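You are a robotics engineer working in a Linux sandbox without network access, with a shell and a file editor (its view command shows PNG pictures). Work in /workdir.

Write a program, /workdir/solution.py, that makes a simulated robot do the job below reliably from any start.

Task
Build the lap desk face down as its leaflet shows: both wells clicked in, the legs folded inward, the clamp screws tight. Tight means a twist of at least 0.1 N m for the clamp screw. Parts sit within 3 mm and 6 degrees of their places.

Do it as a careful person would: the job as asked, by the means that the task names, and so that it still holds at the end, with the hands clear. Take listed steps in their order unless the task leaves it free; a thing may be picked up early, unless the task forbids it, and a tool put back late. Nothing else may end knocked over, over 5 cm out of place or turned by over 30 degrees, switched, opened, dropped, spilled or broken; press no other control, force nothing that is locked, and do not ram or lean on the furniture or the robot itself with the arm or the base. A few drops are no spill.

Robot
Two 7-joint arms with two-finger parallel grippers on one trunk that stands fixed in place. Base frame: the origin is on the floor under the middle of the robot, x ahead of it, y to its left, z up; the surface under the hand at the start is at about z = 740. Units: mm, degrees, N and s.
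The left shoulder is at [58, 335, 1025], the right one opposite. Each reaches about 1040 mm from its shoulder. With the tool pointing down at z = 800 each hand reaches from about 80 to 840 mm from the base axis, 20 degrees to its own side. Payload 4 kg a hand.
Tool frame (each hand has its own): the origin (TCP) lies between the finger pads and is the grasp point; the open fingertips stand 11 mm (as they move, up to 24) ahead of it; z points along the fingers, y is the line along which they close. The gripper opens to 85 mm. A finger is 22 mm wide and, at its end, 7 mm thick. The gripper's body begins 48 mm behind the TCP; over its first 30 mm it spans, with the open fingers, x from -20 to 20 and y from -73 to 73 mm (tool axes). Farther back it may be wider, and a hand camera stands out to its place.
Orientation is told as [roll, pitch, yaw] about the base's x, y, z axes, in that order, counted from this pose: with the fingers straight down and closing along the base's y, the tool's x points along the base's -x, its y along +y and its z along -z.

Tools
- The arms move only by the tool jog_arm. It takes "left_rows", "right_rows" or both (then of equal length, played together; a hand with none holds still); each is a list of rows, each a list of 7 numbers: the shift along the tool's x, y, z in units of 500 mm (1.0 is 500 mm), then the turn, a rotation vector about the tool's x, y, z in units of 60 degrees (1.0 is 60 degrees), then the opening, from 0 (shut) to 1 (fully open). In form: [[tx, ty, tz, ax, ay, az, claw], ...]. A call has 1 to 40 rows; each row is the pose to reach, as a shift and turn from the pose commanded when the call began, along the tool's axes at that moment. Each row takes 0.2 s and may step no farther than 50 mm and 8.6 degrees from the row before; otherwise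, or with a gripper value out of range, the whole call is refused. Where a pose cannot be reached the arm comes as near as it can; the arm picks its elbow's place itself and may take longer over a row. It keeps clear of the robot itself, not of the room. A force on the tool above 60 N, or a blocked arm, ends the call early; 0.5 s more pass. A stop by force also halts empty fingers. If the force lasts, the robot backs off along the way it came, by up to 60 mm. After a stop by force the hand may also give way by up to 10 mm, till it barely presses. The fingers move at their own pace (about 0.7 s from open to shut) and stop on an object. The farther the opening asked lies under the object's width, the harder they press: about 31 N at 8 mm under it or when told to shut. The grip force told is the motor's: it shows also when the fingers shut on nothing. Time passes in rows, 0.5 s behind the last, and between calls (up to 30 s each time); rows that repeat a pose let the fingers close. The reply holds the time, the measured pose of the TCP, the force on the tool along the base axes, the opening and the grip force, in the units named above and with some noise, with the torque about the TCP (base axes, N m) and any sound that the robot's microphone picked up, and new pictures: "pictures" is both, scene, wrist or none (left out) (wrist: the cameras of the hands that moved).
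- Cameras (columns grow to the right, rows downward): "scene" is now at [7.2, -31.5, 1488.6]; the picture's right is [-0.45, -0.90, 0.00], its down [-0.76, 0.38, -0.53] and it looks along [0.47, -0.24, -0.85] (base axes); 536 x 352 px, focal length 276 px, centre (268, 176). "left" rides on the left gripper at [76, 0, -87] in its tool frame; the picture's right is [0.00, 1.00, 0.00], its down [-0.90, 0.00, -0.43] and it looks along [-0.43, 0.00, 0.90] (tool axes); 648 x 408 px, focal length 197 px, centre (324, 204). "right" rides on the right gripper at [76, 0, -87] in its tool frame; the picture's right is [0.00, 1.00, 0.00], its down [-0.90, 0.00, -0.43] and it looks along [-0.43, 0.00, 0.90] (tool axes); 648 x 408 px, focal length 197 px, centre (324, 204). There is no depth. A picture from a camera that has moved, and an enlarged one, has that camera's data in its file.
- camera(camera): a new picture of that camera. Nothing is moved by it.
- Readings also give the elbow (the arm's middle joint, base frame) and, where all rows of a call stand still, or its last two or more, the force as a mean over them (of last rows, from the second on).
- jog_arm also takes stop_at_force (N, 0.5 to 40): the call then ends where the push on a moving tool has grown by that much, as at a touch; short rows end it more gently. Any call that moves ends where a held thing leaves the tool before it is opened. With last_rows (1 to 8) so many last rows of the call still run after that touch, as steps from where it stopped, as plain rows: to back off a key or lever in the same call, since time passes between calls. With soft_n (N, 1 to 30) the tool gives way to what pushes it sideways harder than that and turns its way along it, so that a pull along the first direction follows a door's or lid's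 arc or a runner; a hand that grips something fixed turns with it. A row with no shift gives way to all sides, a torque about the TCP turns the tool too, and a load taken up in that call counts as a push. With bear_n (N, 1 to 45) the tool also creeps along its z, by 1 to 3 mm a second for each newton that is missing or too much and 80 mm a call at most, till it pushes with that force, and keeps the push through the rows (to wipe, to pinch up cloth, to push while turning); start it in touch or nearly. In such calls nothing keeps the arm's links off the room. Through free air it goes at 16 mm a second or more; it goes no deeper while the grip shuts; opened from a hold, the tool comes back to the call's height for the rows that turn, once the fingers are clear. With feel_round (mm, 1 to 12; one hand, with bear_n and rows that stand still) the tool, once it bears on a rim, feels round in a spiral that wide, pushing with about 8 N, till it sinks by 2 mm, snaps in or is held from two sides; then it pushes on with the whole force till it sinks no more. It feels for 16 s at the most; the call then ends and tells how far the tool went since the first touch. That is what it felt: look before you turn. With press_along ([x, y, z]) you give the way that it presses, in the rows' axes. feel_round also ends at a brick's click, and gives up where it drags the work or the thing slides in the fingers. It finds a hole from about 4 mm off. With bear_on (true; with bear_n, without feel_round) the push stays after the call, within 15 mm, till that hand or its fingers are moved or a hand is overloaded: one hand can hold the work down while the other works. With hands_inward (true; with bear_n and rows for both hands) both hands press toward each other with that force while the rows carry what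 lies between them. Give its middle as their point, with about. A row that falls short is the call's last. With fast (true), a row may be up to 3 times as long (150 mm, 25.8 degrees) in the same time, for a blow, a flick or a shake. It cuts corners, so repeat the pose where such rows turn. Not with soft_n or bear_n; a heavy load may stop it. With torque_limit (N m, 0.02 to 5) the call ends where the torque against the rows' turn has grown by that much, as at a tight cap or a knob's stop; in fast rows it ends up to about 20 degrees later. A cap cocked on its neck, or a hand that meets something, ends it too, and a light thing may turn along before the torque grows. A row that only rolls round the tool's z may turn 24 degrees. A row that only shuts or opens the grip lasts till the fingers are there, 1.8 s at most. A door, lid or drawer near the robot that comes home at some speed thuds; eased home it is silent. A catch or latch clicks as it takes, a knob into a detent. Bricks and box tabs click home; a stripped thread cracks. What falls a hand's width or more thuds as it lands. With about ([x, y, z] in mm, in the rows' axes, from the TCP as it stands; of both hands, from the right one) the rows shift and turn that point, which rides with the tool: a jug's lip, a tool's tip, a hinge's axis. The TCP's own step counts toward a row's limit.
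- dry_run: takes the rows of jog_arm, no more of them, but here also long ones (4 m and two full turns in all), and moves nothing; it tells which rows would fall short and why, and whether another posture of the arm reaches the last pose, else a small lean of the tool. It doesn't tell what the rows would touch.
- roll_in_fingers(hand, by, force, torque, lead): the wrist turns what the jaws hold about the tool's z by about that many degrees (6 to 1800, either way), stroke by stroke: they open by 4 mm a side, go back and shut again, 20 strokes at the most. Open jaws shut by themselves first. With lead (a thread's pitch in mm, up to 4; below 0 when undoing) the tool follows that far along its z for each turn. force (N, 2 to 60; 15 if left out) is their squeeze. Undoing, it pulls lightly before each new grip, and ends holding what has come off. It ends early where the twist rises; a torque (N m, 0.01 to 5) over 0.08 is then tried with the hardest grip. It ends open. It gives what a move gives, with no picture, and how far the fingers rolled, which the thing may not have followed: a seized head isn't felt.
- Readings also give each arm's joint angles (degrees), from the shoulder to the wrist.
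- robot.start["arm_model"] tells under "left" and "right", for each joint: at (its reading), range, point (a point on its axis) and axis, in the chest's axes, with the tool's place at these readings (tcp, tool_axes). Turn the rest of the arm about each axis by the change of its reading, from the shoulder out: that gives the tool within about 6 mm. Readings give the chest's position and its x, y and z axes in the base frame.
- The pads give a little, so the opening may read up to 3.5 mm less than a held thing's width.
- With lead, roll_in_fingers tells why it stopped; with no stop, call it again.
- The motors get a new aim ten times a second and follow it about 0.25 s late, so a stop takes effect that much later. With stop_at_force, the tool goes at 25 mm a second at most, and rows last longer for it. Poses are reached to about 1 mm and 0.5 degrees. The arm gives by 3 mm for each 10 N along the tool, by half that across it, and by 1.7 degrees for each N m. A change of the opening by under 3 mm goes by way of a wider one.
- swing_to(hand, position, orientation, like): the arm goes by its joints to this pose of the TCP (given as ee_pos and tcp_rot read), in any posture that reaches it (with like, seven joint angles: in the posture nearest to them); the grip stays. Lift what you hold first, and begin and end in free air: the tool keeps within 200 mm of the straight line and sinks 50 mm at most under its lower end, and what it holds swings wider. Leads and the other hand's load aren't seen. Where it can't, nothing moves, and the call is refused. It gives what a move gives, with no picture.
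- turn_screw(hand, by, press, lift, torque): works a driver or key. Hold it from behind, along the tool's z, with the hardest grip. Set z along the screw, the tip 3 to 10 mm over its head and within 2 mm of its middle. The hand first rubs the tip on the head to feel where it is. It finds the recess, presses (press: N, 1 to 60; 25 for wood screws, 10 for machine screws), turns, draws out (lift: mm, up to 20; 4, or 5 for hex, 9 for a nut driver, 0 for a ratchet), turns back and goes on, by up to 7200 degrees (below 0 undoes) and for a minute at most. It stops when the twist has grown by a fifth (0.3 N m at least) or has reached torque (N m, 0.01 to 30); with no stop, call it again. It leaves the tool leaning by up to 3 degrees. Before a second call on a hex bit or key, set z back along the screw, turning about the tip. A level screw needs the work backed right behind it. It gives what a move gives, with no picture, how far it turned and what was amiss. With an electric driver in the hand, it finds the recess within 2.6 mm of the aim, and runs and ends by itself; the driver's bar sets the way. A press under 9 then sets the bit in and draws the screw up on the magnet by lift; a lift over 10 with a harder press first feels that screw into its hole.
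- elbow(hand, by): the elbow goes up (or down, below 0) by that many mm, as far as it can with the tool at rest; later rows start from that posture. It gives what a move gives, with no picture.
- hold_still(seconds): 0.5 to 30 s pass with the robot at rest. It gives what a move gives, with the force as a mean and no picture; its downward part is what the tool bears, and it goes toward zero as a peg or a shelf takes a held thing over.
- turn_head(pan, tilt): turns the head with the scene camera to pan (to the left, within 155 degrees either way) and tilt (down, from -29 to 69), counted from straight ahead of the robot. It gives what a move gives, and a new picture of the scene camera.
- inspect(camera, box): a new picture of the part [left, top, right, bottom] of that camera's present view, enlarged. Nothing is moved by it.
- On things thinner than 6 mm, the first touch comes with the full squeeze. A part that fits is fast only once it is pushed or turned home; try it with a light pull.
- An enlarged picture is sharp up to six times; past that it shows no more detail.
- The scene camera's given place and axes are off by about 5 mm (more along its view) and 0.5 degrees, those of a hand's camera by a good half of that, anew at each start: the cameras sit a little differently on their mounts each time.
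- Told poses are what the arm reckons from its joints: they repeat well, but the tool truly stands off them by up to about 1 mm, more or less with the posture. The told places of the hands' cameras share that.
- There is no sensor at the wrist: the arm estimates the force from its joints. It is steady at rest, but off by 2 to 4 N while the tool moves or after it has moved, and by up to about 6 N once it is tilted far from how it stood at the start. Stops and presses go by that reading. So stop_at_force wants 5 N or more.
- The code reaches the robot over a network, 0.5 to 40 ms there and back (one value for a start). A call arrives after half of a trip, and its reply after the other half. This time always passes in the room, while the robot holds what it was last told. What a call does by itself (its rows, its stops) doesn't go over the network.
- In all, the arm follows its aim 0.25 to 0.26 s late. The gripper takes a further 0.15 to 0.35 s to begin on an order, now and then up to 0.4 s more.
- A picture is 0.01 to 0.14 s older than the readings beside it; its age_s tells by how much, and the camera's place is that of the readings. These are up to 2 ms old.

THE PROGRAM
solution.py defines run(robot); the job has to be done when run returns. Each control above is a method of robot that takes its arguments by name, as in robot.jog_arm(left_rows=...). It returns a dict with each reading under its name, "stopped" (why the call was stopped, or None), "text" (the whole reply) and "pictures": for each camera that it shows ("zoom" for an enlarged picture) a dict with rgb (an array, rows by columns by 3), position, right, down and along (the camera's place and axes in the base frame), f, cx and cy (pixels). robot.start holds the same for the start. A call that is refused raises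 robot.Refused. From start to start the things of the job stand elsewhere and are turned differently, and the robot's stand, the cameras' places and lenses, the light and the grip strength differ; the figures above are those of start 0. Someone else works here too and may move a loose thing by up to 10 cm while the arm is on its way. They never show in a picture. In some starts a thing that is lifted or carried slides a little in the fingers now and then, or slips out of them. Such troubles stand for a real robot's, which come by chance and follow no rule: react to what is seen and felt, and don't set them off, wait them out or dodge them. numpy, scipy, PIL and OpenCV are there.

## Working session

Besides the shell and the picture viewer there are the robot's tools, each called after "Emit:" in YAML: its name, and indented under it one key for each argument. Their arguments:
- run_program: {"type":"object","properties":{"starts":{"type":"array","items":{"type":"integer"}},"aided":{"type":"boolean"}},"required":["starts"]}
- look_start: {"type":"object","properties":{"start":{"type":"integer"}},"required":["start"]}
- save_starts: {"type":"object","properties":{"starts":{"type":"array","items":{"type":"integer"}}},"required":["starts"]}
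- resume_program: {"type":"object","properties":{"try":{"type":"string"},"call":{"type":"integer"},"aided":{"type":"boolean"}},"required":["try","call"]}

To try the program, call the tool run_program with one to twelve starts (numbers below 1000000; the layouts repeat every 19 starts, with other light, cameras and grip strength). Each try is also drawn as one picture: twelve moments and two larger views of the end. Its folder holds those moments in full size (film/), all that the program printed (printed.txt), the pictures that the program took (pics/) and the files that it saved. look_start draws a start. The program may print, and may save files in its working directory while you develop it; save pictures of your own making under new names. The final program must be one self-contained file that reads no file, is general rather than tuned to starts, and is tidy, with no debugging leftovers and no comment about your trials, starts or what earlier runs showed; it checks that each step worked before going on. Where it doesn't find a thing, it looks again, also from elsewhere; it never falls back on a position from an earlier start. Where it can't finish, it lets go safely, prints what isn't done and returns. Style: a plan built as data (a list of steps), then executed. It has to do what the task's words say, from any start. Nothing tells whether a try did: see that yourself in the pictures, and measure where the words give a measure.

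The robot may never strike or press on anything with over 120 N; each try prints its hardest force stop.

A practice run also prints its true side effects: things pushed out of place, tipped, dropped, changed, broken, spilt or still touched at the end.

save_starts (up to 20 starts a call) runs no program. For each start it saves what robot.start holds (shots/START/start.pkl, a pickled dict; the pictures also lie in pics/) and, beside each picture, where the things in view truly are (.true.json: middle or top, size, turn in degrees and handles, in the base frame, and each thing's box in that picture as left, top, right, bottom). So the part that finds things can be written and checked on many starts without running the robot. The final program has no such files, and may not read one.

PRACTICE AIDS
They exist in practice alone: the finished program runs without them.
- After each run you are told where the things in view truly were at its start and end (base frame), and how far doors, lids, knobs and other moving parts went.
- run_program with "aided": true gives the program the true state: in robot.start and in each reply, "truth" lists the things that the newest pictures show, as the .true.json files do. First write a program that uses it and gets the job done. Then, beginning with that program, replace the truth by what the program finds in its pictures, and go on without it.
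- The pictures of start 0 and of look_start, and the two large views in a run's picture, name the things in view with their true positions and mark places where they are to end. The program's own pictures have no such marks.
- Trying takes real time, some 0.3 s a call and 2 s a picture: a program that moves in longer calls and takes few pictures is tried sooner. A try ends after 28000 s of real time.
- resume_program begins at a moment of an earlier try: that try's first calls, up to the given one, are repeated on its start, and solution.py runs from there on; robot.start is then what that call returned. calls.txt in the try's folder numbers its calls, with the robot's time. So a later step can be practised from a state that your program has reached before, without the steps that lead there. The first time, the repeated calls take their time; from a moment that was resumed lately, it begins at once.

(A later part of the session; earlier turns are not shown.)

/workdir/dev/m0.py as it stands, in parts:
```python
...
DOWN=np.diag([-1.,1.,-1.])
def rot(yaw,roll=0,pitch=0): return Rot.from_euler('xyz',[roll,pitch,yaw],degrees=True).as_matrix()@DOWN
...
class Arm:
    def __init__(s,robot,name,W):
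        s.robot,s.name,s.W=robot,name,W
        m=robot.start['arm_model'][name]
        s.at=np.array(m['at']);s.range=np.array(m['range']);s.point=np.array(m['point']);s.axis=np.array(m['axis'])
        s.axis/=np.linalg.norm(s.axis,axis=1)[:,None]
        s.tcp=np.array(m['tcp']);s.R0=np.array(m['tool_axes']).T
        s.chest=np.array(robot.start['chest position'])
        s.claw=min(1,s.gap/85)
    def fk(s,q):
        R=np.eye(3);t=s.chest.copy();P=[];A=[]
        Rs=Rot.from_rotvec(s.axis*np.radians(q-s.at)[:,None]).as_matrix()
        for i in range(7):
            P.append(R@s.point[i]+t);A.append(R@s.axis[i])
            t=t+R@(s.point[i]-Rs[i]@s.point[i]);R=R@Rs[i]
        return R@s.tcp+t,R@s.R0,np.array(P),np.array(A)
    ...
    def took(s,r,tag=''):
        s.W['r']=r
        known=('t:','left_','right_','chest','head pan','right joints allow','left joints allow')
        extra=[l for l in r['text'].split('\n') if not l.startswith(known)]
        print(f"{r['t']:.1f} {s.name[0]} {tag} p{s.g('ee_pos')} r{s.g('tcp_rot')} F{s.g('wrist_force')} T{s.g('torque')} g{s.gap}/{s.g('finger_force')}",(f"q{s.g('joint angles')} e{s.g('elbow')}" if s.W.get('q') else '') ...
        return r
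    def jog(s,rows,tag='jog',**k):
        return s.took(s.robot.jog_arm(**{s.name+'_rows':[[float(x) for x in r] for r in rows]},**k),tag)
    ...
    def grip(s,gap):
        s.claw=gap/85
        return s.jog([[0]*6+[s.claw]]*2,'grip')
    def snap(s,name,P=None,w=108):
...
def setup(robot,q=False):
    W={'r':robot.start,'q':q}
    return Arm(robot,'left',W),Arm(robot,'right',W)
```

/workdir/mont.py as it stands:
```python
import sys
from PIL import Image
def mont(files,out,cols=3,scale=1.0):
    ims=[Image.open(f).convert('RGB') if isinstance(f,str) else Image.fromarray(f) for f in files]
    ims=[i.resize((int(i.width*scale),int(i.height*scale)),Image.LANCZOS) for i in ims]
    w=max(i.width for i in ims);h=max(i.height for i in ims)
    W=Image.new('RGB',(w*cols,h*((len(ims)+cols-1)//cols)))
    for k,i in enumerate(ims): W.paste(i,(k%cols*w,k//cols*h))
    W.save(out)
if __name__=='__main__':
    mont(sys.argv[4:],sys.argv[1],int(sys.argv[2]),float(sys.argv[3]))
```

Emit:
resume_program:
  try: "008_start0"
  call: 249
  aided: true

```text
start 0: the program ran to its end; ended at 380 s after 16 calls; force stops 0; side effects: none; picture: runs/014_start0/film.png
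truly, at the start (base frame, mm): desk board middle [336.0, -109.0, 755.0], turned -94.0 degrees; folding leg middle [335.0, -434.0, 745.0], turned -115.0 degrees; folding leg middle [612.0, -414.0, 745.0], turned -103.0 degrees; leg clamp middle [389.0, 153.0, 744.0], turned 158.0 degrees; leg clamp middle [522.0, -94.0, 744.0], turned -7.0 degrees; leg clamp middle [507.0, 103.0, 744.0], turned 104.0 degrees; leg clamp middle [611.0, 143.0, 744.0], turned -54.0 degrees; clamp screw middle [465.0, 117.0, 751.0], turned 125.0 degrees; clamp screw middle [663.0, -279.0, 751.0], turned -66.0 degrees; clamp screw middle [503.0, 0.0, 751.0], turned 69.0 degrees; clamp screw middle [627.0, -212.0, 751.0], turned 61.0 degrees; pen well middle [535.0, -247.0, 753.0], turned 98.0 degrees; crayon well middle [536.0, -169.0, 752.0], turned -85.0 degrees; bangle middle [525.0, 250.0, 747.0], turned 130.0 degrees; bangle middle [520.0, 345.0, 747.0], turned -150.0 degrees; bangle middle [620.0, 250.0, 747.0], turned -173.0 degrees
truly, at the end (base frame, mm): desk board middle [331.0, -109.0, 755.0], turned -94.0 degrees; folding leg middle [335.0, -434.0, 745.0], turned -115.0 degrees; folding leg middle [618.0, -417.0, 745.0], turned -103.0 degrees; leg clamp middle [389.0, 153.0, 744.0], turned 158.0 degrees; leg clamp middle [393.0, 27.0, 767.0], turned -93.0 degrees; leg clamp middle [507.0, 103.0, 744.0], turned 104.0 degrees; leg clamp middle [611.0, 143.0, 744.0], turned -54.0 degrees; clamp screw middle [465.0, 117.0, 751.0], turned 125.0 degrees; clamp screw middle [663.0, -279.0, 751.0], turned -66.0 degrees; clamp screw middle [627.0, -212.0, 751.0], turned 61.0 degrees; pen well middle [623.0, -262.0, 753.0], turned 102.0 degrees; crayon well middle [337.0, -31.0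, 756.0], turned -94.0 degrees; bangle middle [520.0, 345.0, 747.0], turned -150.0 degrees; screw holder middle [570.0, 0.0, 746.0], turned -90.0 degrees; carrying bar middle [500.0, 510.0, 746.0], turned -88.0 degrees; assembly screwdriver middle [677.0, -76.0, 755.0], turned -85.0 degrees
363.8 r grip p[394.5, 39.4, 795.7] r[0.0, 0.0, -124.8] F[0.1, 0.6, -0.1] T[0.08, -0.02, 0.04] g30.3/0.1 q[20.7, 52.9, -47.3, 93.4, 45.9, 54.9, -29.3] e[374.1, -219.0, 1282.0]
365.5 r move p[394.6, 39.1, 915.6] r[0.1, 0.1, -124.6] F[-0.1, 0.8, -1.8] T[0.0, 0.07, -0.06] g85.2/0.1 q[17.7, 43.7, -54.2, 86.1, 37.0, 69.3, -22.3] e[336.0, -250.0, 1333.0]
368.7 r swing p[560.4, -119.7, 930.1] r[0.0, -0.1, -179.9] F[-1.8, 1.0, 0.3] T[-0.02, -0.22, -0.11] g85.2/0.1 q[22.5, 37.0, -0.2, 75.6, 0.0, 67.5, -22.6] e[296.0, -237.9, 1361.0]
370.4 r move p[659.4, -76.6, 879.9] r[0.0, 0.0, -179.9] F[0.8, 1.0, 0.3] T[-0.1, 0.15, -0.08] g85.2/0.0 q[22.9, 55.2, 0.4, 48.7, -0.4, 76.1, -22.5] e[380.2, -200.1, 1265.1]
[{'name': 'assembly screwdriver', 'centre': [677.0, -76.0, 755.0], 'size': [204.0, 34.0, 31.0], 'yaw': -85.0, 'tilt': 0, 'foot_top_z': [740.0, 771.0], 'handles': [[672.0, -19.0, 755.0]]}, {'name': 'lap desk leaflet', 'centre': [853.0, -235.0, 873.0], 'size': [420.0, 193.0, 265.0], 'yaw': -89.0, 'tilt': 0, 'foot_top_z': [740.0, 1005.0]}]
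372.2 r move p[560.0, -75.4, 830.0] r[-0.1, 0.0, 179.6] F[2.6, 0.9, 0.7] T[0.04, 0.33, 0.06] g85.2/0.0 q[26.9, 45.8, 0.2, 78.7, -0.2, 55.4, -27.0] e[331.8, -197.8, 1317.9]
375.8 r move p[639.7, -19.8, 880.0] r[0.2, 0.0, -89.7] F[-0.1, -0.5, 0.1] T[0.1, -0.09, -0.07] g85.2/0.1 q[21.4, 57.9, -20.0, 45.8, 17.4, 78.4, 54.4] e[392.9, -206.1, 1249.9]
379.7 r move p[450.1, -199.5, 950.5] r[-0.3, 0.0, -90.2] F[0.0, -0.5, -1.1] T[0.26, 0.1, -0.09] g85.2/0.0 q[-0.4, 22.1, -25.5, 100.3, 10.6, 60.3, 61.1] e[215.0, -337.2, 1415.9]
```

```bash
cd /workdir; python3 mont.py v/a.png 2 1 runs/014_start0/d{0,1,2,3,4,5,6,7}.png
```

```text
(no output)
```

View /workdir/v/a.png

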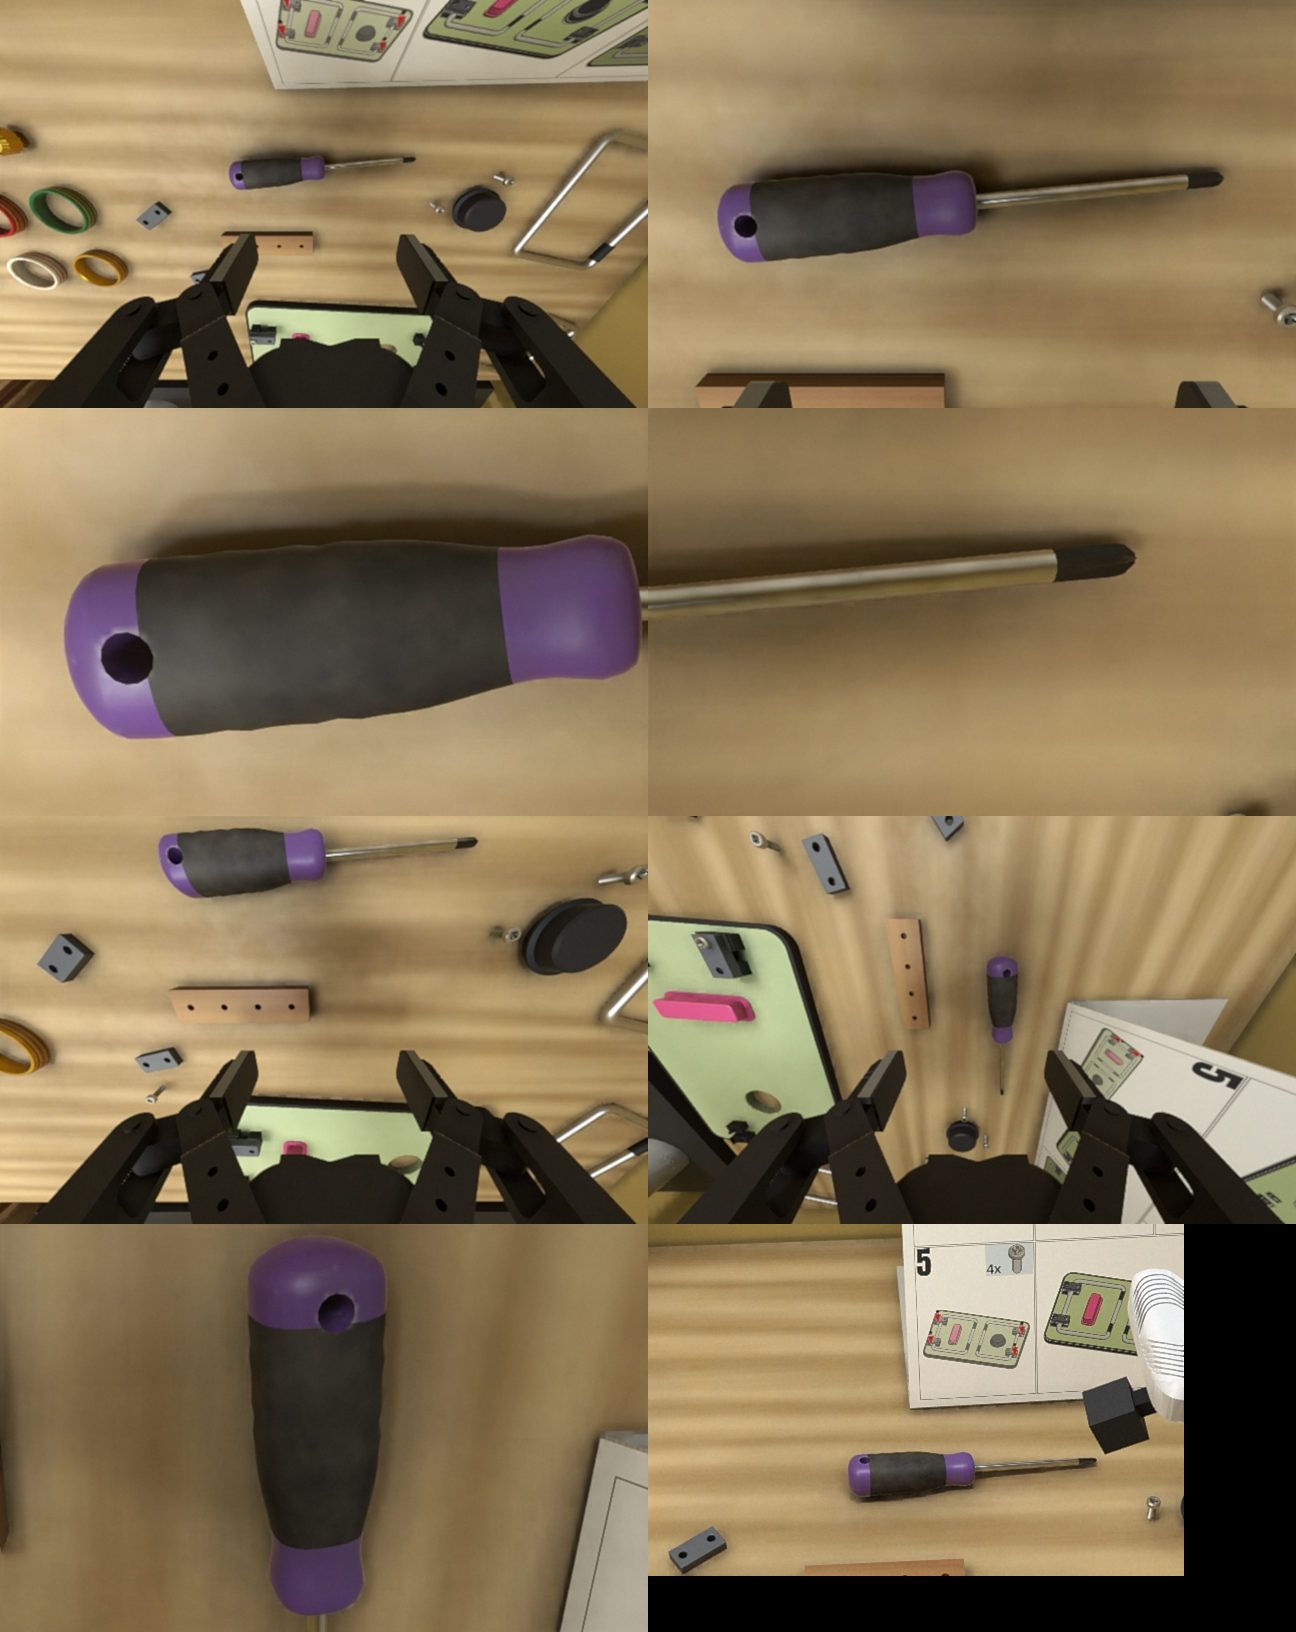

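```bash
cd /workdir && cat > t.py <<'E'
import pickle,json,glob,numpy as np
np.set_printoptions(precision=1,suppress=True,linewidth=200)
s=pickle.load(open('shots/0/start.pkl','rb'))
print(s['arm_model']['right']['range'],s['arm_model']['left']['range'])
exec(open('dev/m0.py').read())
class Rb: start=s
L,R=setup(Rb)
t,Q,P,A=R.fk(np.zeros(7));print(t,Q,P,A,sep='\n')
print([l for l in s['text'].split('\n') if 'allow' in l])
for n in range(19):
    s=pickle.load(open(f'shots/{n}/start.pkl','rb'));Rb.start=s;L,R=setup(Rb)
    sh=[a.fk(np.zeros(7))[2][1] for a in (L,R)]
    seen={}
    for f in glob.glob(f'shots/{n}/pics/*.true.json'):
        d=json.load(open(f))
        for t in (d if isinstance(d,list) else d.get('things',d)): seen[t['name']+str(t['centre'])]=t
    out=[]
    D=lambda p:[int(np.hypot(*(np.array(p[:2])-a[:2]))) for a in sh]
    for t in seen.values():
        if 'board' in t['name']:
            c=np.array(t['centre']);M=Rot.from_euler('z',t['yaw'],degrees=True).as_matrix()
            H=[D(c+M@[x,y,0]) for x in(-152.6,152.6) for y in(-52,52)]
        elif any(k in t['name'] for k in('leg','screw ','clamp','well','driver')) and 'holder' not in t['name'] and min(D(t['centre']))>670: out.append((t['name'][-6:],D(t['centre'])))
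    print(n,sh[1],'Lmax',max(h[0] for h in H),'Rmax',max(h[1] for h in H),'Rmin',min(h[1] for h in H),out)
E
python3 t.py
```

```text
[[-175.0, 175.0], [-126.0, 126.0], [-175.0, 175.0], [2.0, 145.0], [-175.0, 175.0], [-117.0, 117.0], [-175.0, 175.0]] [[-175.0, 175.0], [-126.0, 126.0], [-175.0, 175.0], [2.0, 145.0], [-175.0, 175.0], [-117.0, 117.0], [-175.0, 175.0]]
[  60.3 -329.  2069.4]
[[-1.  0.  0.]
 [-0. -1. -0.]
 [ 0. -0.  1.]]
[[  60.1 -330.2  896.3]
 [  60.1 -335.6 1024.7]
 [  60.1 -342.  1235.1]
 [  60.1 -335.6 1445.5]
 [  60.2 -329.2 1653.9]
 [  60.2 -329.1 1759.9]
 [  60.3 -329.  1927.3]]
[[ 0.  0.  1.]
 [-0.  1.  0.]
 [-0.  0. -1.]
 [-0.  1.  0.]
 [ 0.  0. -1.]
 [-0.  1.  0.]
 [-0.  0. -1.]]
[]
0 [  60.1 -335.6 1024.7] Lmax 678 Rmax 505 Rmin 227 []
1 [  60.1 -335.4 1024.9] Lmax 635 Rmax 538 Rmin 248 []
2 [  60.  -335.4 1024.8] Lmax 679 Rmax 567 Rmin 314 [('n well', [805, 681])]
3 [  59.9 -335.4 1024.7] Lmax 650 Rmax 588 Rmin 299 [(' clamp', [786, 680])]
4 [  60.  -335.4 1024.8] Lmax 717 Rmax 597 Rmin 336 [(' screw', [737, 675]), ('n well', [820, 698])]
5 [  60.1 -335.5 1024.9] Lmax 635 Rmax 564 Rmin 280 []
6 [  60.  -335.3 1024.9] Lmax 693 Rmax 546 Rmin 277 [(' clamp', [750, 804])]
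7 [  59.9 -335.2 1024.9] Lmax 613 Rmax 572 Rmin 278 []
8 [  59.9 -335.4 1024.8] Lmax 655 Rmax 539 Rmin 255 []
9 [  59.7 -335.4 1024.8] Lmax 698 Rmax 544 Rmin 285 [(' clamp', [859, 734])]
10 [  60.1 -335.2 1024.7] Lmax 660 Rmax 522 Rmin 256 []
11 [  59.9 -335.3 1025. ] Lmax 740 Rmax 529 Rmin 306 [('driver', [733, 745])]
12 [  60.  -335.3 1024.9] Lmax 652 Rmax 534 Rmin 265 []
13 [  59.9 -335.3 1024.9] Lmax 636 Rmax 545 Rmin 260 []
14 [  59.9 -335.3 1024.8] Lmax 627 Rmax 684 Rmin 410 [('n well', [852, 697])]
15 [  59.9 -335.4 1024.9] Lmax 761 Rmax 569 Rmin 344 [(' clamp', [794, 848]), ('driver', [759, 736])]
16 [  60.  -335.3 1024.9] Lmax 626 Rmax 628 Rmin 349 [(' screw', [802, 687])]
17 [  60.2 -335.3 1024.8] Lmax 567 Rmax 616 Rmin 305 []
18 [  60.1 -335.2 1024.9] Lmax 686 Rmax 562 Rmin 297 [(' clamp', [698, 803])]
```

```bash
cd /workdir && cat > dev/m1.py <<'E'
def frame(x,z):
    z=np.array(z,float);z/=np.linalg.norm(z);x=np.array(x,float);x-=z*(x@z);x/=np.linalg.norm(x)
    return np.c_[x,np.cross(z,x),z]
def ik2(s,p,R):
    sh=s.fk(np.zeros(7))[2][1];w=p-309.5*R[:,2]-sh;d=np.linalg.norm(w)
    if d>734: return None
    q1=np.arctan2(w[1],w[0]);q4=np.arccos((d*d-420.8**2-314.4**2)/2/420.8/314.4)
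    q2=np.arccos(w[2]/d)-np.arctan2(314.4*np.sin(q4),420.8+314.4*np.cos(q4))
    a,b,c=Rot.from_matrix(Rot.from_euler('ZY',[q1,q2+q4]).as_matrix().T@R@np.diag([-1,-1,1])).as_euler('ZYZ')
    q=np.degrees([q1,q2,0,q4,-a,b,-c])
    return q
def swing2(s,p,R):
    p=np.array(p,float);q=ik2(s,p,R);print('  like',q.round())
    return s.took(s.robot.swing_to(hand=s.name,position=p.tolist(),orientation=Rot.from_matrix(R@DOWN).as_euler('xyz',degrees=True).tolist(),like=q.tolist()),'swing')
def line(s,p,R=None,gap=None,step=35,**k):
    p=np.array(p,float)
    if gap is not None: s.claw=gap/85
    p0,R0=s.pos,s.R
    v=Rot.from_matrix(R0.T@R).as_rotvec(degrees=True) if R is not None else np.zeros(3)
    n=int(max(np.ceil(np.linalg.norm(p-p0)/step),np.ceil(np.linalg.norm(v)/7.5),1))
    return s.jog([np.r_[R0.T@(p-p0)/500*i/n,v/60*i/n,s.claw] for i in list(range(1,n+1))+[n,n]],'line',**k)
Arm.swing2=swing2;Arm.line=line
E
cat > t.py <<'E'
import pickle,json,glob,numpy as np
np.set_printoptions(precision=1,suppress=True,linewidth=200)
exec(open('dev/m0.py').read());exec(open('dev/m1.py').read())
class Rb: pass
for n in range(19):
    s=pickle.load(open(f'shots/{n}/start.pkl','rb'));Rb.start=s;L,R=setup(Rb)
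    print(n,L.pos,L.yaw,L.q[[2,6]],R.pos,R.yaw,R.q[[2,6]],s['head pan, tilt'],s['chest position'])
for a,p,Q in [(L,[450,0,960],frame([0,0,-1],[0,-1,0])),(R,[450,0,960],frame([0,0,-1],[0,1,0])),(L,[450,0,960],frame([0,0,-1],[.5,-1,0])),(L,[674,-44,765],frame([0,-1,0],[.17,0,-1])),(R,[674,-44,765],frame([0,-1,0],[.17,0,-1]))]:
    q=ik2(a,np.array(p,float),Q);t,M,P,A=a.fk(q);print(q,t,np.abs(M-Q).max().round(3),P[3])
for r0,r1 in [(230,700),(300,700),(400,600),(300,500),(500,725)]:
    qa=ik2(R,np.array([60+r0,-335,830.]),rot(180));qb=ik2(R,np.array([60+r1,-335,830.]),rot(180))
    print(r0,r1,[round(R.fk(qa+(qb-qa)*t)[0][2]) for t in np.linspace(0,1,7)],qa)
E
python3 t.py
```

```text
0 [ 530.8  265.4 1021.9] 0.0 [-46.1 153.5] [ 488.9 -237.6 1070.3] 0.0 [-68.3 141.6] [-26.5, 58.1] [0.1, -0.2, 1024.7]
1 [ 515.5  173.  1015.1] 0.1 [-45.5 142.2] [ 502.9 -205.2 1023.3] 0.1 [-55.7 141.5] [-33.2, 64.4] [0.1, -0.1, 1024.9]
2 [ 507.5  194.2 1051.5] 0.0 [-40.3 148.5] [ 517.8 -270.8  987.8] 0.1 [-48.1 151.8] [-13.5, 62.2] [-0.0, 0.0, 1024.8]
3 [ 525.7  267.5 1027.4] 0.1 [-60.8 146.7] [ 474.2 -264.2 1023.7] 0.1 [-42.7 156.5] [-13.1, 63.7] [-0.1, -0.1, 1024.7]
4 [ 506.3  198.6 1044.3] 0.2 [-35.8 150.4] [ 487.8 -241.5 1054.8] -0.1 [-56.8 147.6] [-18.5, 57.9] [-0.0, -0.0, 1024.8]
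5 [ 476.   262.4 1018.1] 0.1 [-38.5 157.5] [ 523.1 -146.2  996.7] 0.1 [-34.8 143.7] [-31.8, 59.6] [0.1, -0.1, 1024.9]
6 [ 528.   126.7 1007.4] -0.1 [-35.7 141.8] [ 536.1 -447.8 1013. ] 0.1 [  53.8 -143.6] [-30.9, 63.1] [-0.0, 0.0, 1024.9]
7 [ 503.1  204.6 1033.3] 0.0 [-46.7 146.2] [ 567.5 -320.9  991.5] 0.0 [  53.1 -157.6] [-16.0, 60.8] [-0.1, 0.1, 1024.9]
8 [512.2 182.1 977.6] 0.0 [-38.8 144.7] [ 479.  -256.8 1017. ] 0.0 [-54.7 149. ] [-22.9, 57.0] [-0.1, 0.0, 1024.8]
9 [ 509.1  190.5 1017.1] -0.1 [-36.2 148.7] [ 479.6 -255.4 1026.1] 0.0 [-55.1 149.1] [-13.8, 57.3] [-0.3, 0.0, 1024.8]
10 [ 519.4  159.8 1003.8] 0.1 [-41.8 142. ] [ 535.8 -332.6  979.2] 0.1 [  55.1 -154.8] [-16.2, 60.7] [0.1, 0.2, 1024.7]
11 [ 444.7  115.7 1078.5] 0.0 [-31.2 141.4] [ 422.9 -180.4 1080.4] 0.0 [-58.8 140.6] [-19.0, 57.3] [-0.1, 0.1, 1025.0]
12 [ 433.5  154.5 1069.9] 0.0 [-38.9 143.7] [ 507.5 -195.4 1017.1] -0.1 [-51.  142.1] [-11.7, 61.2] [0.0, 0.1, 1024.9]
13 [518.9 161.8 999.7] 0.1 [-38.7 143.5] [ 511.5 -307.6 1032.1] 0.0 [-45.1 160.3] [-6.3, 60.6] [-0.1, 0.1, 1024.9]
14 [ 517.5  165.4 1010.2] 0.0 [-40.3 143.6] [ 426.9 -172.1 1081.6] -0.1 [-45.2 144.6] [-27.5, 54.0] [-0.1, 0.1, 1024.8]
15 [ 451.    90.2 1086. ] 0.0 [-21.7 141.8] [ 453.1 -299.7 1033.3] 0.0 [-58.5 156.1] [-19.8, 58.6] [-0.1, 0.0, 1024.9]
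16 [ 503.2  205.  1024.8] 0.1 [-37.8 149.9] [ 545.2 -310.   982.9] -0.1 [-39.6 160.2] [-22.9, 63.3] [-0.0, 0.1, 1024.9]
17 [ 451.1   91.  1081. ] 0.2 [-24.2 140.9] [ 507.7 -368.8 1027.9] 0.0 [  54.7 -154.4] [-22.1, 62.8] [0.2, 0.0, 1024.8]
18 [ 448.6  100.6 1064.1] 0.0 [-24.6 141.6] [ 489.7 -314.2 1042.9] -0.1 [-58.6 156. ] [-16.2, 57.8] [0.1, 0.2, 1024.9]
[ -3.8  54.3   0.  116.7  93.8  89.4   9. ] [449.6 664.8 959.9] 2.0 [ 400.6  358.3 1270.5]
[  3.8  54.3   0.  116.7 -93.7  89.4  -9. ] [450.3   6.4 960.2] 0.0 [ 401.3 -312.7 1270.6]
[-13.1  55.8   0.  140.8 128.5 100.5 -12.9] [449.8 665.  960. ] 1.789 [ 397.9  414.6 1261.2]
[-34.   67.    0.   45.3  -6.2  59.8 -53.2] [674.7 708.6 765. ] 2.0 [ 378.   551.4 1189.3]
[  27.4   60.1    0.    61.4    5.8   50.  -120.8] [673.3 -37.3 765.1] 0.0 [ 386.5 -166.7 1234.5]
230 700 [830, 833, 836, 837, 836, 834, 830] [  0.   15.3   0.  142.5   0.   22.1  -0. ]
300 700 [830, 832, 834, 835, 835, 833, 830] [  0.   21.2   0.  130.8  -0.   28.   -0. ]
400 600 [830, 831, 831, 831, 831, 831, 830] [  0.   29.9   0.  112.9  -0.   37.2  -0. ]
300 500 [830, 831, 831, 831, 831, 831, 830] [  0.   21.2   0.  130.8  -0.   28.   -0. ]
500 725 [830, 832, 833, 834, 834, 833, 830] [ 0.  39.3  0.  92.8 -0.  47.9 -0. ]
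```

```bash
cd /workdir && python3 - <<'E'
s=open('dev/m1.py').read()
s=s.replace("q=np.degrees([q1,q2,0,q4,-a,b,-c])","A=s.fk(np.zeros(7))[3];q=np.degrees([q1,q2,0,q4,a,b,c])*np.sign(A.sum(1))")
open('dev/m1.py','w').write(s)
E
python3 t.py | tail -10 | head -5; tail -1 runs/014_start0/calls.txt
cat > dev/e.py <<'E'
def run(robot):
    L,R=setup(robot,True)
    def tr(c): print('   TRUTH',[(t['name'][-6:],t['centre'],t['yaw'],t['tilt']) for t in c['truth'] if 'screw' in t['name'] and t['centre'][2]>752 or 'board' in t['name']])
    def scene(n):
        c=robot.camera(camera='scene');cv2.imwrite(n+'.png',c['pictures']['scene']['rgb'][...,::-1]);tr(c)
    d=np.array([.087,-.996,0]);g=np.array([677,-76,755.3])-d*34
    M=frame(d,np.cross(d,[0,0,-1])*.14+[0,0,-1]);print(M.round(2))
    p=g-M[:,2]*13
    L.swing2(p+[-20,0,70],M);L.line(p-M[:,2]*40,M,gap=52);L.snap('a0');L.line(p,M,step=15);L.grip(0);tr(L.snap('a1'))
    L.line(p+[-30,0,80]);L.snap('a2')
    H=np.array([450,0,960.]);MH=frame([0,0,-1],[0,-1,0])
    L.swing2(H-MH[:,2]*13,MH);tr(L.snap('a3'));scene('a4')
    MB=frame([0,-1,0],[0,0,-1])
    R.swing2(H+[0,0,68+50],MB);R.grip(55);tr(R.snap('a5'));R.snap('a6',H,200)
    R.line(H+[0,0,68-26],MB,step=15);R.snap('a7');R.grip(0);scene('a8');L.grip(60);L.line(L.pos+[0,60,0]);tr(L.snap('a9'));R.snap('b0');R.snap('b1',R.pos-[0,0,176])
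    L.line(L.pos+[0,200,0]);scene('b2')
E
cat dev/m0.py dev/m1.py dev/e.py > solution.py
```

```text
[  3.8  54.3   0.  116.7 -93.8  89.4  -9. ] [450.4  -6.3 960. ] 0.0 [ 401.3  312.8 1270.5]
[  3.8  54.3  -0.  116.7 -93.7  89.4  -9. ] [450.3   6.4 960.2] 0.0 [ 401.3 -312.7 1270.6]
[  13.1   55.8    0.   140.8 -128.5  100.5   12.9] [450.2  -6.1 959.8] 0.0 [ 400.3  256.3 1261.2]
[34.  67.   0.  45.3  6.2 59.8 53.2] [673.1 -50.4 764.9] 0.0 [ 384.   117.9 1189.3]
[  27.4   60.1   -0.    61.4    5.8   50.  -120.8] [673.3 -37.3 765.1] 0.0 [ 386.5 -166.7 1234.5]
265 379.7 s inspect
```

Emit:
resume_program:
  try: "014_start0"
  call: 264
  aided: true

```text
start 0: the program crashed; ended at 392 s after 9 calls; force stops 0; side effects: ld driver is still touched; picture: runs/015_start0/film.png
truly, at the start (base frame, mm): desk board middle [336.0, -109.0, 755.0], turned -94.0 degrees; folding leg middle [335.0, -434.0, 745.0], turned -115.0 degrees; folding leg middle [612.0, -414.0, 745.0], turned -103.0 degrees; leg clamp middle [389.0, 153.0, 744.0], turned 158.0 degrees; leg clamp middle [522.0, -94.0, 744.0], turned -7.0 degrees; leg clamp middle [507.0, 103.0, 744.0], turned 104.0 degrees; leg clamp middle [611.0, 143.0, 744.0], turned -54.0 degrees; clamp screw middle [465.0, 117.0, 751.0], turned 125.0 degrees; clamp screw middle [663.0, -279.0, 751.0], turned -66.0 degrees; clamp screw middle [503.0, 0.0, 751.0], turned 69.0 degrees; clamp screw middle [627.0, -212.0, 751.0], turned 61.0 degrees; pen well middle [535.0, -247.0, 753.0], turned 98.0 degrees; crayon well middle [536.0, -169.0, 752.0], turned -85.0 degrees; bangle middle [525.0, 250.0, 747.0], turned 130.0 degrees; bangle middle [520.0, 345.0, 747.0], turned -150.0 degrees; bangle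 middle [620.0, 250.0, 747.0], turned -173.0 degrees
truly, at the end (base frame, mm): desk board middle [331.0, -109.0, 755.0], turned -94.0 degrees; folding leg middle [335.0, -434.0, 745.0], turned -115.0 degrees; folding leg middle [618.0, -417.0, 745.0], turned -103.0 degrees; leg clamp middle [389.0, 153.0, 744.0], turned 158.0 degrees; leg clamp middle [393.0, 27.0, 767.0], turned -93.0 degrees; leg clamp middle [507.0, 103.0, 744.0], turned 104.0 degrees; leg clamp middle [611.0, 143.0, 744.0], turned -54.0 degrees; clamp screw middle [663.0, -279.0, 751.0], turned -66.0 degrees; clamp screw middle [394.0, 40.0, 766.0], turned -177.0 degrees; clamp screw middle [627.0, -212.0, 751.0], turned 61.0 degrees; pen well middle [623.0, -262.0, 753.0], turned 102.0 degrees; crayon well middle [337.0, -31.0, 756.0], turned -94.0 degrees; assembly screwdriver middle [646.0, -75.0, 835.0], turned -85.0 degrees; screw holder middle [570.0, 0.0, 746.0], turned -90.0 degrees; lap desk leaflet middle [853.0, -235.0, 873.0], turned -89.0 degrees; bangle middle [620.0, 250.0, 747.0], turned -173.0 degrees
[[ 0.09 -0.99  0.14]
 [-1.   -0.09  0.01]
 [ 0.   -0.14 -0.99]]
  like [35. 61.  0. 45.  5. 68. 48.]
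386.6 l swing p[652.1, -42.6, 837.8] r[-7.9, 0.1, 94.7] F[1.0, 0.5, 0.6] T[-0.14, 0.29, -0.1] g85.2/0.2 q[33.8, 60.1, -1.1, 46.6, 6.3, 67.2, 48.8] e[365.9, 131.1, 1235.0]
387.7 l line p[667.1, -42.2, 808.2] r[-8.0, -0.2, 95.3] F[-2.1, -0.3, -1.0] T[0.03, -0.28, -0.05] g52.5/0.1 q[33.4, 64.1, -0.8, 43.2, 6.4, 66.6, 48.8] e[378.8, 126.0, 1208.0]
389.3 l line p[672.4, -42.7, 768.0] r[-8.0, -0.2, 95.2] F[-1.2, 0.2, 0.1] T[-0.11, -0.04, 0.03] g52.5/0.0 q[33.2, 67.6, -0.8, 43.0, 6.6, 63.4, 48.7] e[388.9, 122.1, 1184.8]
390.8 l grip p[672.3, -42.4, 768.3] r[-8.0, 0.2, 94.8] F[-1.9, -0.5, -0.1] T[0.02, -0.11, -0.08] g32.4/30.6 q[32.9, 67.3, -1.1, 43.7, 6.5, 62.7, 49.2] e[389.0, 123.8, 1187.2]
   TRUTH [(' board', [331.0, -109.0, 755.0], -94.0, 0), (' screw', [394.0, 40.0, 766.0], -177.0, 0), ('driver', [677.0, -76.0, 755.0], -85.0, 0)]
392.3 l line p[641.6, -42.0, 848.4] r[-8.0, 0.2, 94.8] F[-0.4, -0.2, -2.0] T[-0.01, 0.04, -0.16] g32.4/30.9 q[34.2, 57.9, -1.5, 49.5, 6.8, 66.5, 47.9] e[358.1, 134.0, 1248.0]
  like [  2.  54.   0. 117. -92.  90.  -9.]
Traceback (most recent call last):
  File "solution.py", line 119, in run
    L.swing2(H-MH[:,2]*13,MH);tr(L.snap('a3'));scene('a4')
    ~~~~~~~~^^^^^^^^^^^^^^^^^
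  File "solution.py", line 99, in swing2
    return s.took(s.robot.swing_to(hand=s.name,position=p.tolist(),orientation=Rot.from_matrix(R@DOWN).as_euler('xyz',degrees=True).tolist(),like=q.tolist()),'swing')
                  ~~~~~~~~~~~~~~~~^^^^^^^^^^^^^^^^^^^^^^^^^^^^^^^^^^^^^^^^^^^^^^^^^^^^^^^^^^^^^^^^^^^^^^^^^^^^^^^^^^^^^^^^^^^^^^^^^^^^^^^^^^^^^^^^^^^^^^^^^^^
Refused: it found no way there; nothing moved
```

```bash
cd /workdir; python3 mont.py v/a.png 4 .6 runs/015_start0/{a,b}?.png
```

```text
Traceback (most recent call last):
  File "/workdir/mont.py", line 11, in <module>
    mont(sys.argv[4:],sys.argv[1],int(sys.argv[2]),float(sys.argv[3]))
    ~~~~^^^^^^^^^^^^^^^^^^^^^^^^^^^^^^^^^^^^^^^^^^^^^^^^^^^^^^^^^^^^^^
  File "/workdir/mont.py", line 4, in mont
    ims=[Image.open(f).convert('RGB') if isinstance(f,str) else Image.fromarray(f) for f in files]
         ~~~~~~~~~~^^^
    fp = builtins.open(filename, "rb")
FileNotFoundError: [Errno 2] No such file or directory: 'runs/015_start0/b?.png'
```

View /workdir/v/a.png

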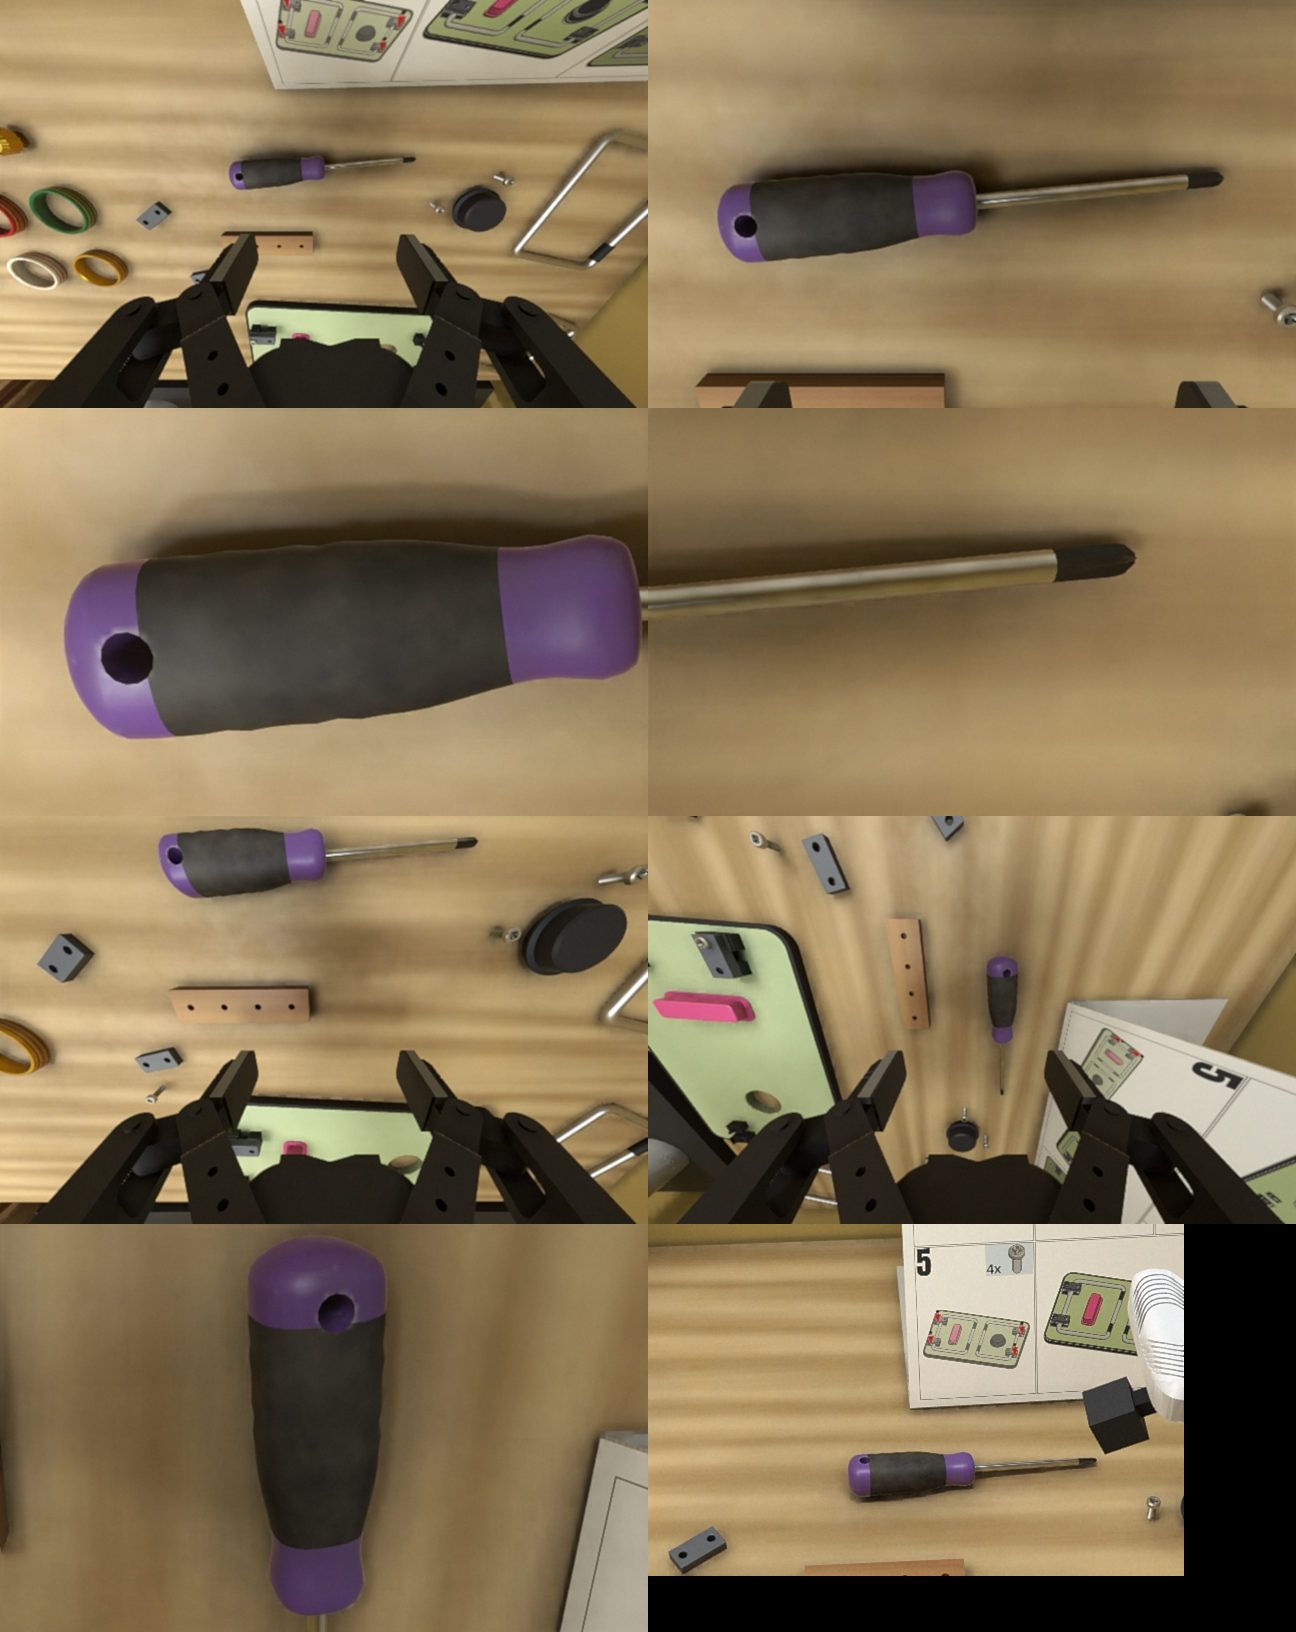

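```bash
cd /workdir && tail -3 runs/015_start0/calls.txt; python3 - <<'E'
s=open('dev/e.py').read()
a=s.index("    d=np.array");b=s.index("    H=np.array")
s=s[:a]+s[b:]
s=s.replace("    L.swing2(H-MH[:,2]*13,MH)","    R.line([450,-280,1080]);L.line(H-MH[:,2]*13,MH)")
open('dev/e.py','w').write(s)
E
cat dev/m0.py dev/m1.py dev/e.py > solution.py
```

```text
270 390.8 s camera
271 392.3 s jog_arm
272 392.4 s camera
```

Emit:
resume_program:
  try: "015_start0"
  call: 271
  aided: true

```text
start 0: the program ran to its end; ended at 422 s after 19 calls; force stops 0; side effects: none; picture: runs/016_start0/film.png
truly, at the start (base frame, mm): desk board middle [336.0, -109.0, 755.0], turned -94.0 degrees; folding leg middle [335.0, -434.0, 745.0], turned -115.0 degrees; folding leg middle [612.0, -414.0, 745.0], turned -103.0 degrees; leg clamp middle [389.0, 153.0, 744.0], turned 158.0 degrees; leg clamp middle [522.0, -94.0, 744.0], turned -7.0 degrees; leg clamp middle [507.0, 103.0, 744.0], turned 104.0 degrees; leg clamp middle [611.0, 143.0, 744.0], turned -54.0 degrees; clamp screw middle [465.0, 117.0, 751.0], turned 125.0 degrees; clamp screw middle [663.0, -279.0, 751.0], turned -66.0 degrees; clamp screw middle [503.0, 0.0, 751.0], turned 69.0 degrees; clamp screw middle [627.0, -212.0, 751.0], turned 61.0 degrees; pen well middle [535.0, -247.0, 753.0], turned 98.0 degrees; crayon well middle [536.0, -169.0, 752.0], turned -85.0 degrees; bangle middle [525.0, 250.0, 747.0], turned 130.0 degrees; bangle middle [520.0, 345.0, 747.0], turned -150.0 degrees; bangle middle [620.0, 250.0, 747.0], turned -173.0 degrees
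truly, at the end (base frame, mm): desk board middle [331.0, -109.0, 755.0], turned -94.0 degrees; folding leg middle [335.0, -434.0, 745.0], turned -115.0 degrees; folding leg middle [618.0, -417.0, 745.0], turned -103.0 degrees; leg clamp middle [389.0, 153.0, 744.0], turned 158.0 degrees; leg clamp middle [393.0, 27.0, 767.0], turned -93.0 degrees; leg clamp middle [507.0, 103.0, 744.0], turned 104.0 degrees; leg clamp middle [611.0, 143.0, 744.0], turned -54.0 degrees; clamp screw middle [465.0, 117.0, 751.0], turned 125.0 degrees; clamp screw middle [663.0, -279.0, 751.0], turned -66.0 degrees; clamp screw middle [394.0, 40.0, 766.0], turned -177.0 degrees; clamp screw middle [627.0, -212.0, 751.0], turned 61.0 degrees; pen well middle [623.0, -262.0, 753.0], turned 102.0 degrees; crayon well middle [337.0, -31.0, 756.0], turned -94.0 degrees; bangle middle [525.0, 250.0, 747.0], turned 130.0 degrees; bangle middle [520.0, 345.0, 747.0], turned -150.0 degrees; bangle middle [620.0, 250.0, 747.0], turned -173.0 degrees
394.2 r line p[449.5, -279.9, 1081.1] r[-0.3, 0.0, -90.2] F[0.0, -0.1, -1.5] T[0.16, 0.11, 0.1] g85.2/0.0 q[-11.9, 13.0, -24.3, 86.5, 5.3, 82.0, 77.2] e[149.1, -354.9, 1434.8]
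400.1 l line p[450.2, 11.8, 960.3] r[-14.8, -90.0, -74.7] F[-3.2, 4.3, 3.4] T[-0.12, -0.08, 0.24] g32.7/0.0 q[21.9, 57.7, 29.4, 118.1, 80.4, -113.1, 168.8] e[394.0, 201.9, 1246.8]
   TRUTH [(' board', [331.0, -109.0, 755.0], -94.0, 0), (' screw', [394.0, 40.0, 766.0], -177.0, 0)]
   TRUTH [(' board', [331.0, -109.0, 755.0], -94.0, 0), (' screw', [394.0, 40.0, 766.0], -177.0, 0)]
  like [  41.   28.   -0.   63.    0.   89. -131.]
411.3 r swing p[450.5, -0.2, 1077.7] r[0.1, -0.1, 90.2] F[1.4, 0.1, -0.3] T[0.03, 0.19, -0.04] g85.2/0.0 q[41.2, 27.8, 2.2, 63.9, -1.1, 88.3, -128.9] e[212.0, -205.0, 1396.9]
412.8 r grip p[449.5, -0.3, 1077.9] r[0.1, -0.1, 90.3] F[1.0, -0.3, -1.6] T[0.1, 0.15, -0.06] g55.2/0.1 q[41.2, 27.7, 2.2, 64.1, -1.1, 88.2, -129.0] e[210.9, -204.8, 1397.2]
   TRUTH [(' board', [331.0, -109.0, 755.0], -94.0, 0)]
414.9 r line p[450.7, 0.3, 1001.8] r[0.1, -0.1, 89.7] F[-1.2, 0.8, 0.2] T[0.03, -0.09, 0.0] g55.2/0.1 q[41.4, 29.5, 2.4, 75.2, -1.3, 75.3, -129.3] e[219.1, -197.0, 1391.0]
416.7 r grip p[450.7, 0.3, 1002.0] r[0.0, -0.1, 89.8] F[-0.4, 0.2, -0.2] T[0.08, 0.03, 0.02] g0.0/22.2 q[41.4, 29.4, 2.4, 75.2, -1.3, 75.3, -129.3] e[219.1, -197.0, 1391.0]
   TRUTH [(' board', [331.0, -109.0, 755.0], -94.0, 0), (' screw', [394.0, 40.0, 766.0], -177.0, 0)]
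418.2 l grip p[450.5, 11.8, 959.9] r[-0.3, -90.0, -89.6] F[-3.5, 5.6, 3.1] T[-0.27, -0.16, 0.33] g60.9/0.0 q[21.8, 57.7, 29.3, 117.7, 80.6, -113.1, 168.7] e[394.1, 202.9, 1247.2]
419.6 l line p[449.9, 71.6, 960.5] r[3.2, -90.0, -93.0] F[-3.9, 4.4, 3.3] T[-0.17, -0.16, 0.37] g60.9/0.1 q[7.6, 55.9, 21.5, 116.9, 92.0, -108.0, 171.9] e[407.0, 288.9, 1259.0]
   TRUTH [(' board', [331.0, -109.0, 755.0], -94.0, 0), (' screw', [394.0, 40.0, 766.0], -177.0, 0)]
421.8 l line p[450.2, 272.2, 961.0] r[-3.8, -89.9, -86.0] F[-2.9, 4.4, 2.8] T[-0.19, -0.21, 0.16] g60.9/0.1 q[-35.9, 56.9, -4.4, 102.3, 122.6, -98.2, 160.5] e[342.0, 541.0, 1254.9]
   TRUTH [(' board', [331.0, -109.0, 755.0], -94.0, 0), (' screw', [394.0, 40.0, 766.0], -177.0, 0)]
```

```bash
cd /workdir; ls runs/016_start0/film | head -20; python3 mont.py v/a.png 3 .7 runs/015_start0/a{0,1,2}.png runs/016_start0/{a3,a4,a5,a8,a9,b2}.png
```

```text
00_377s.png
01_377s.png
02_400s.png
03_400s.png
04_400s.png
05_400s.png
06_417s.png
07_417s.png
08_422s.png
09_422s.png
10_422s.png
11_422s.png
```

View /workdir/v/a.png

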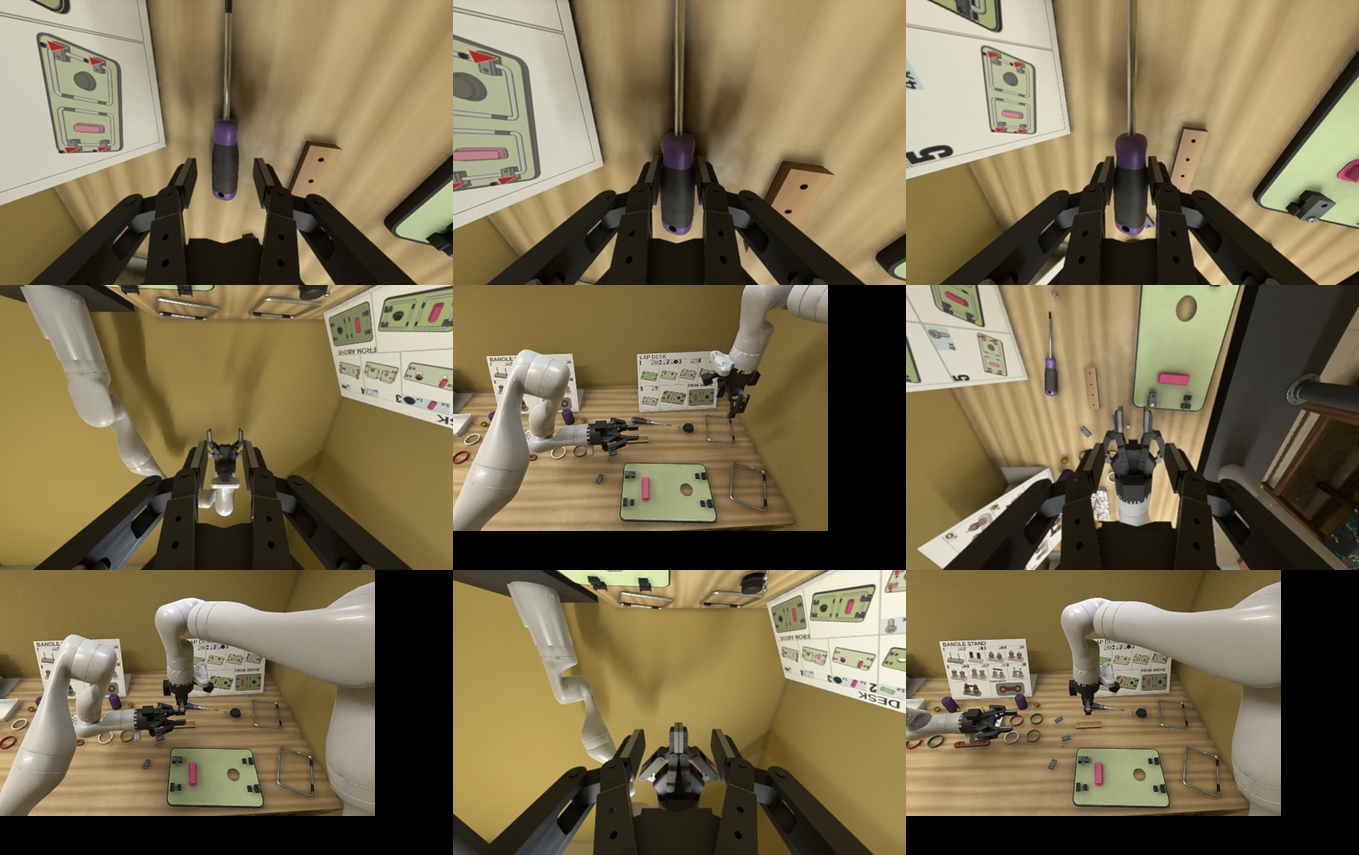

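```bash
cd /workdir && sed -i "s|s.claw=min(1,s.gap/85)|s.claw=0 if s.g('finger_force')>5 else min(1,s.gap/85)|" dev/m0.py && sed -i 's|L.line(H-MH\[:,2\]\*13,MH)|L.swing2(H-MH[:,2]*13,MH)|' dev/e.py && cat dev/m0.py dev/m1.py dev/e.py > solution.py
```

```text
(no output)
```

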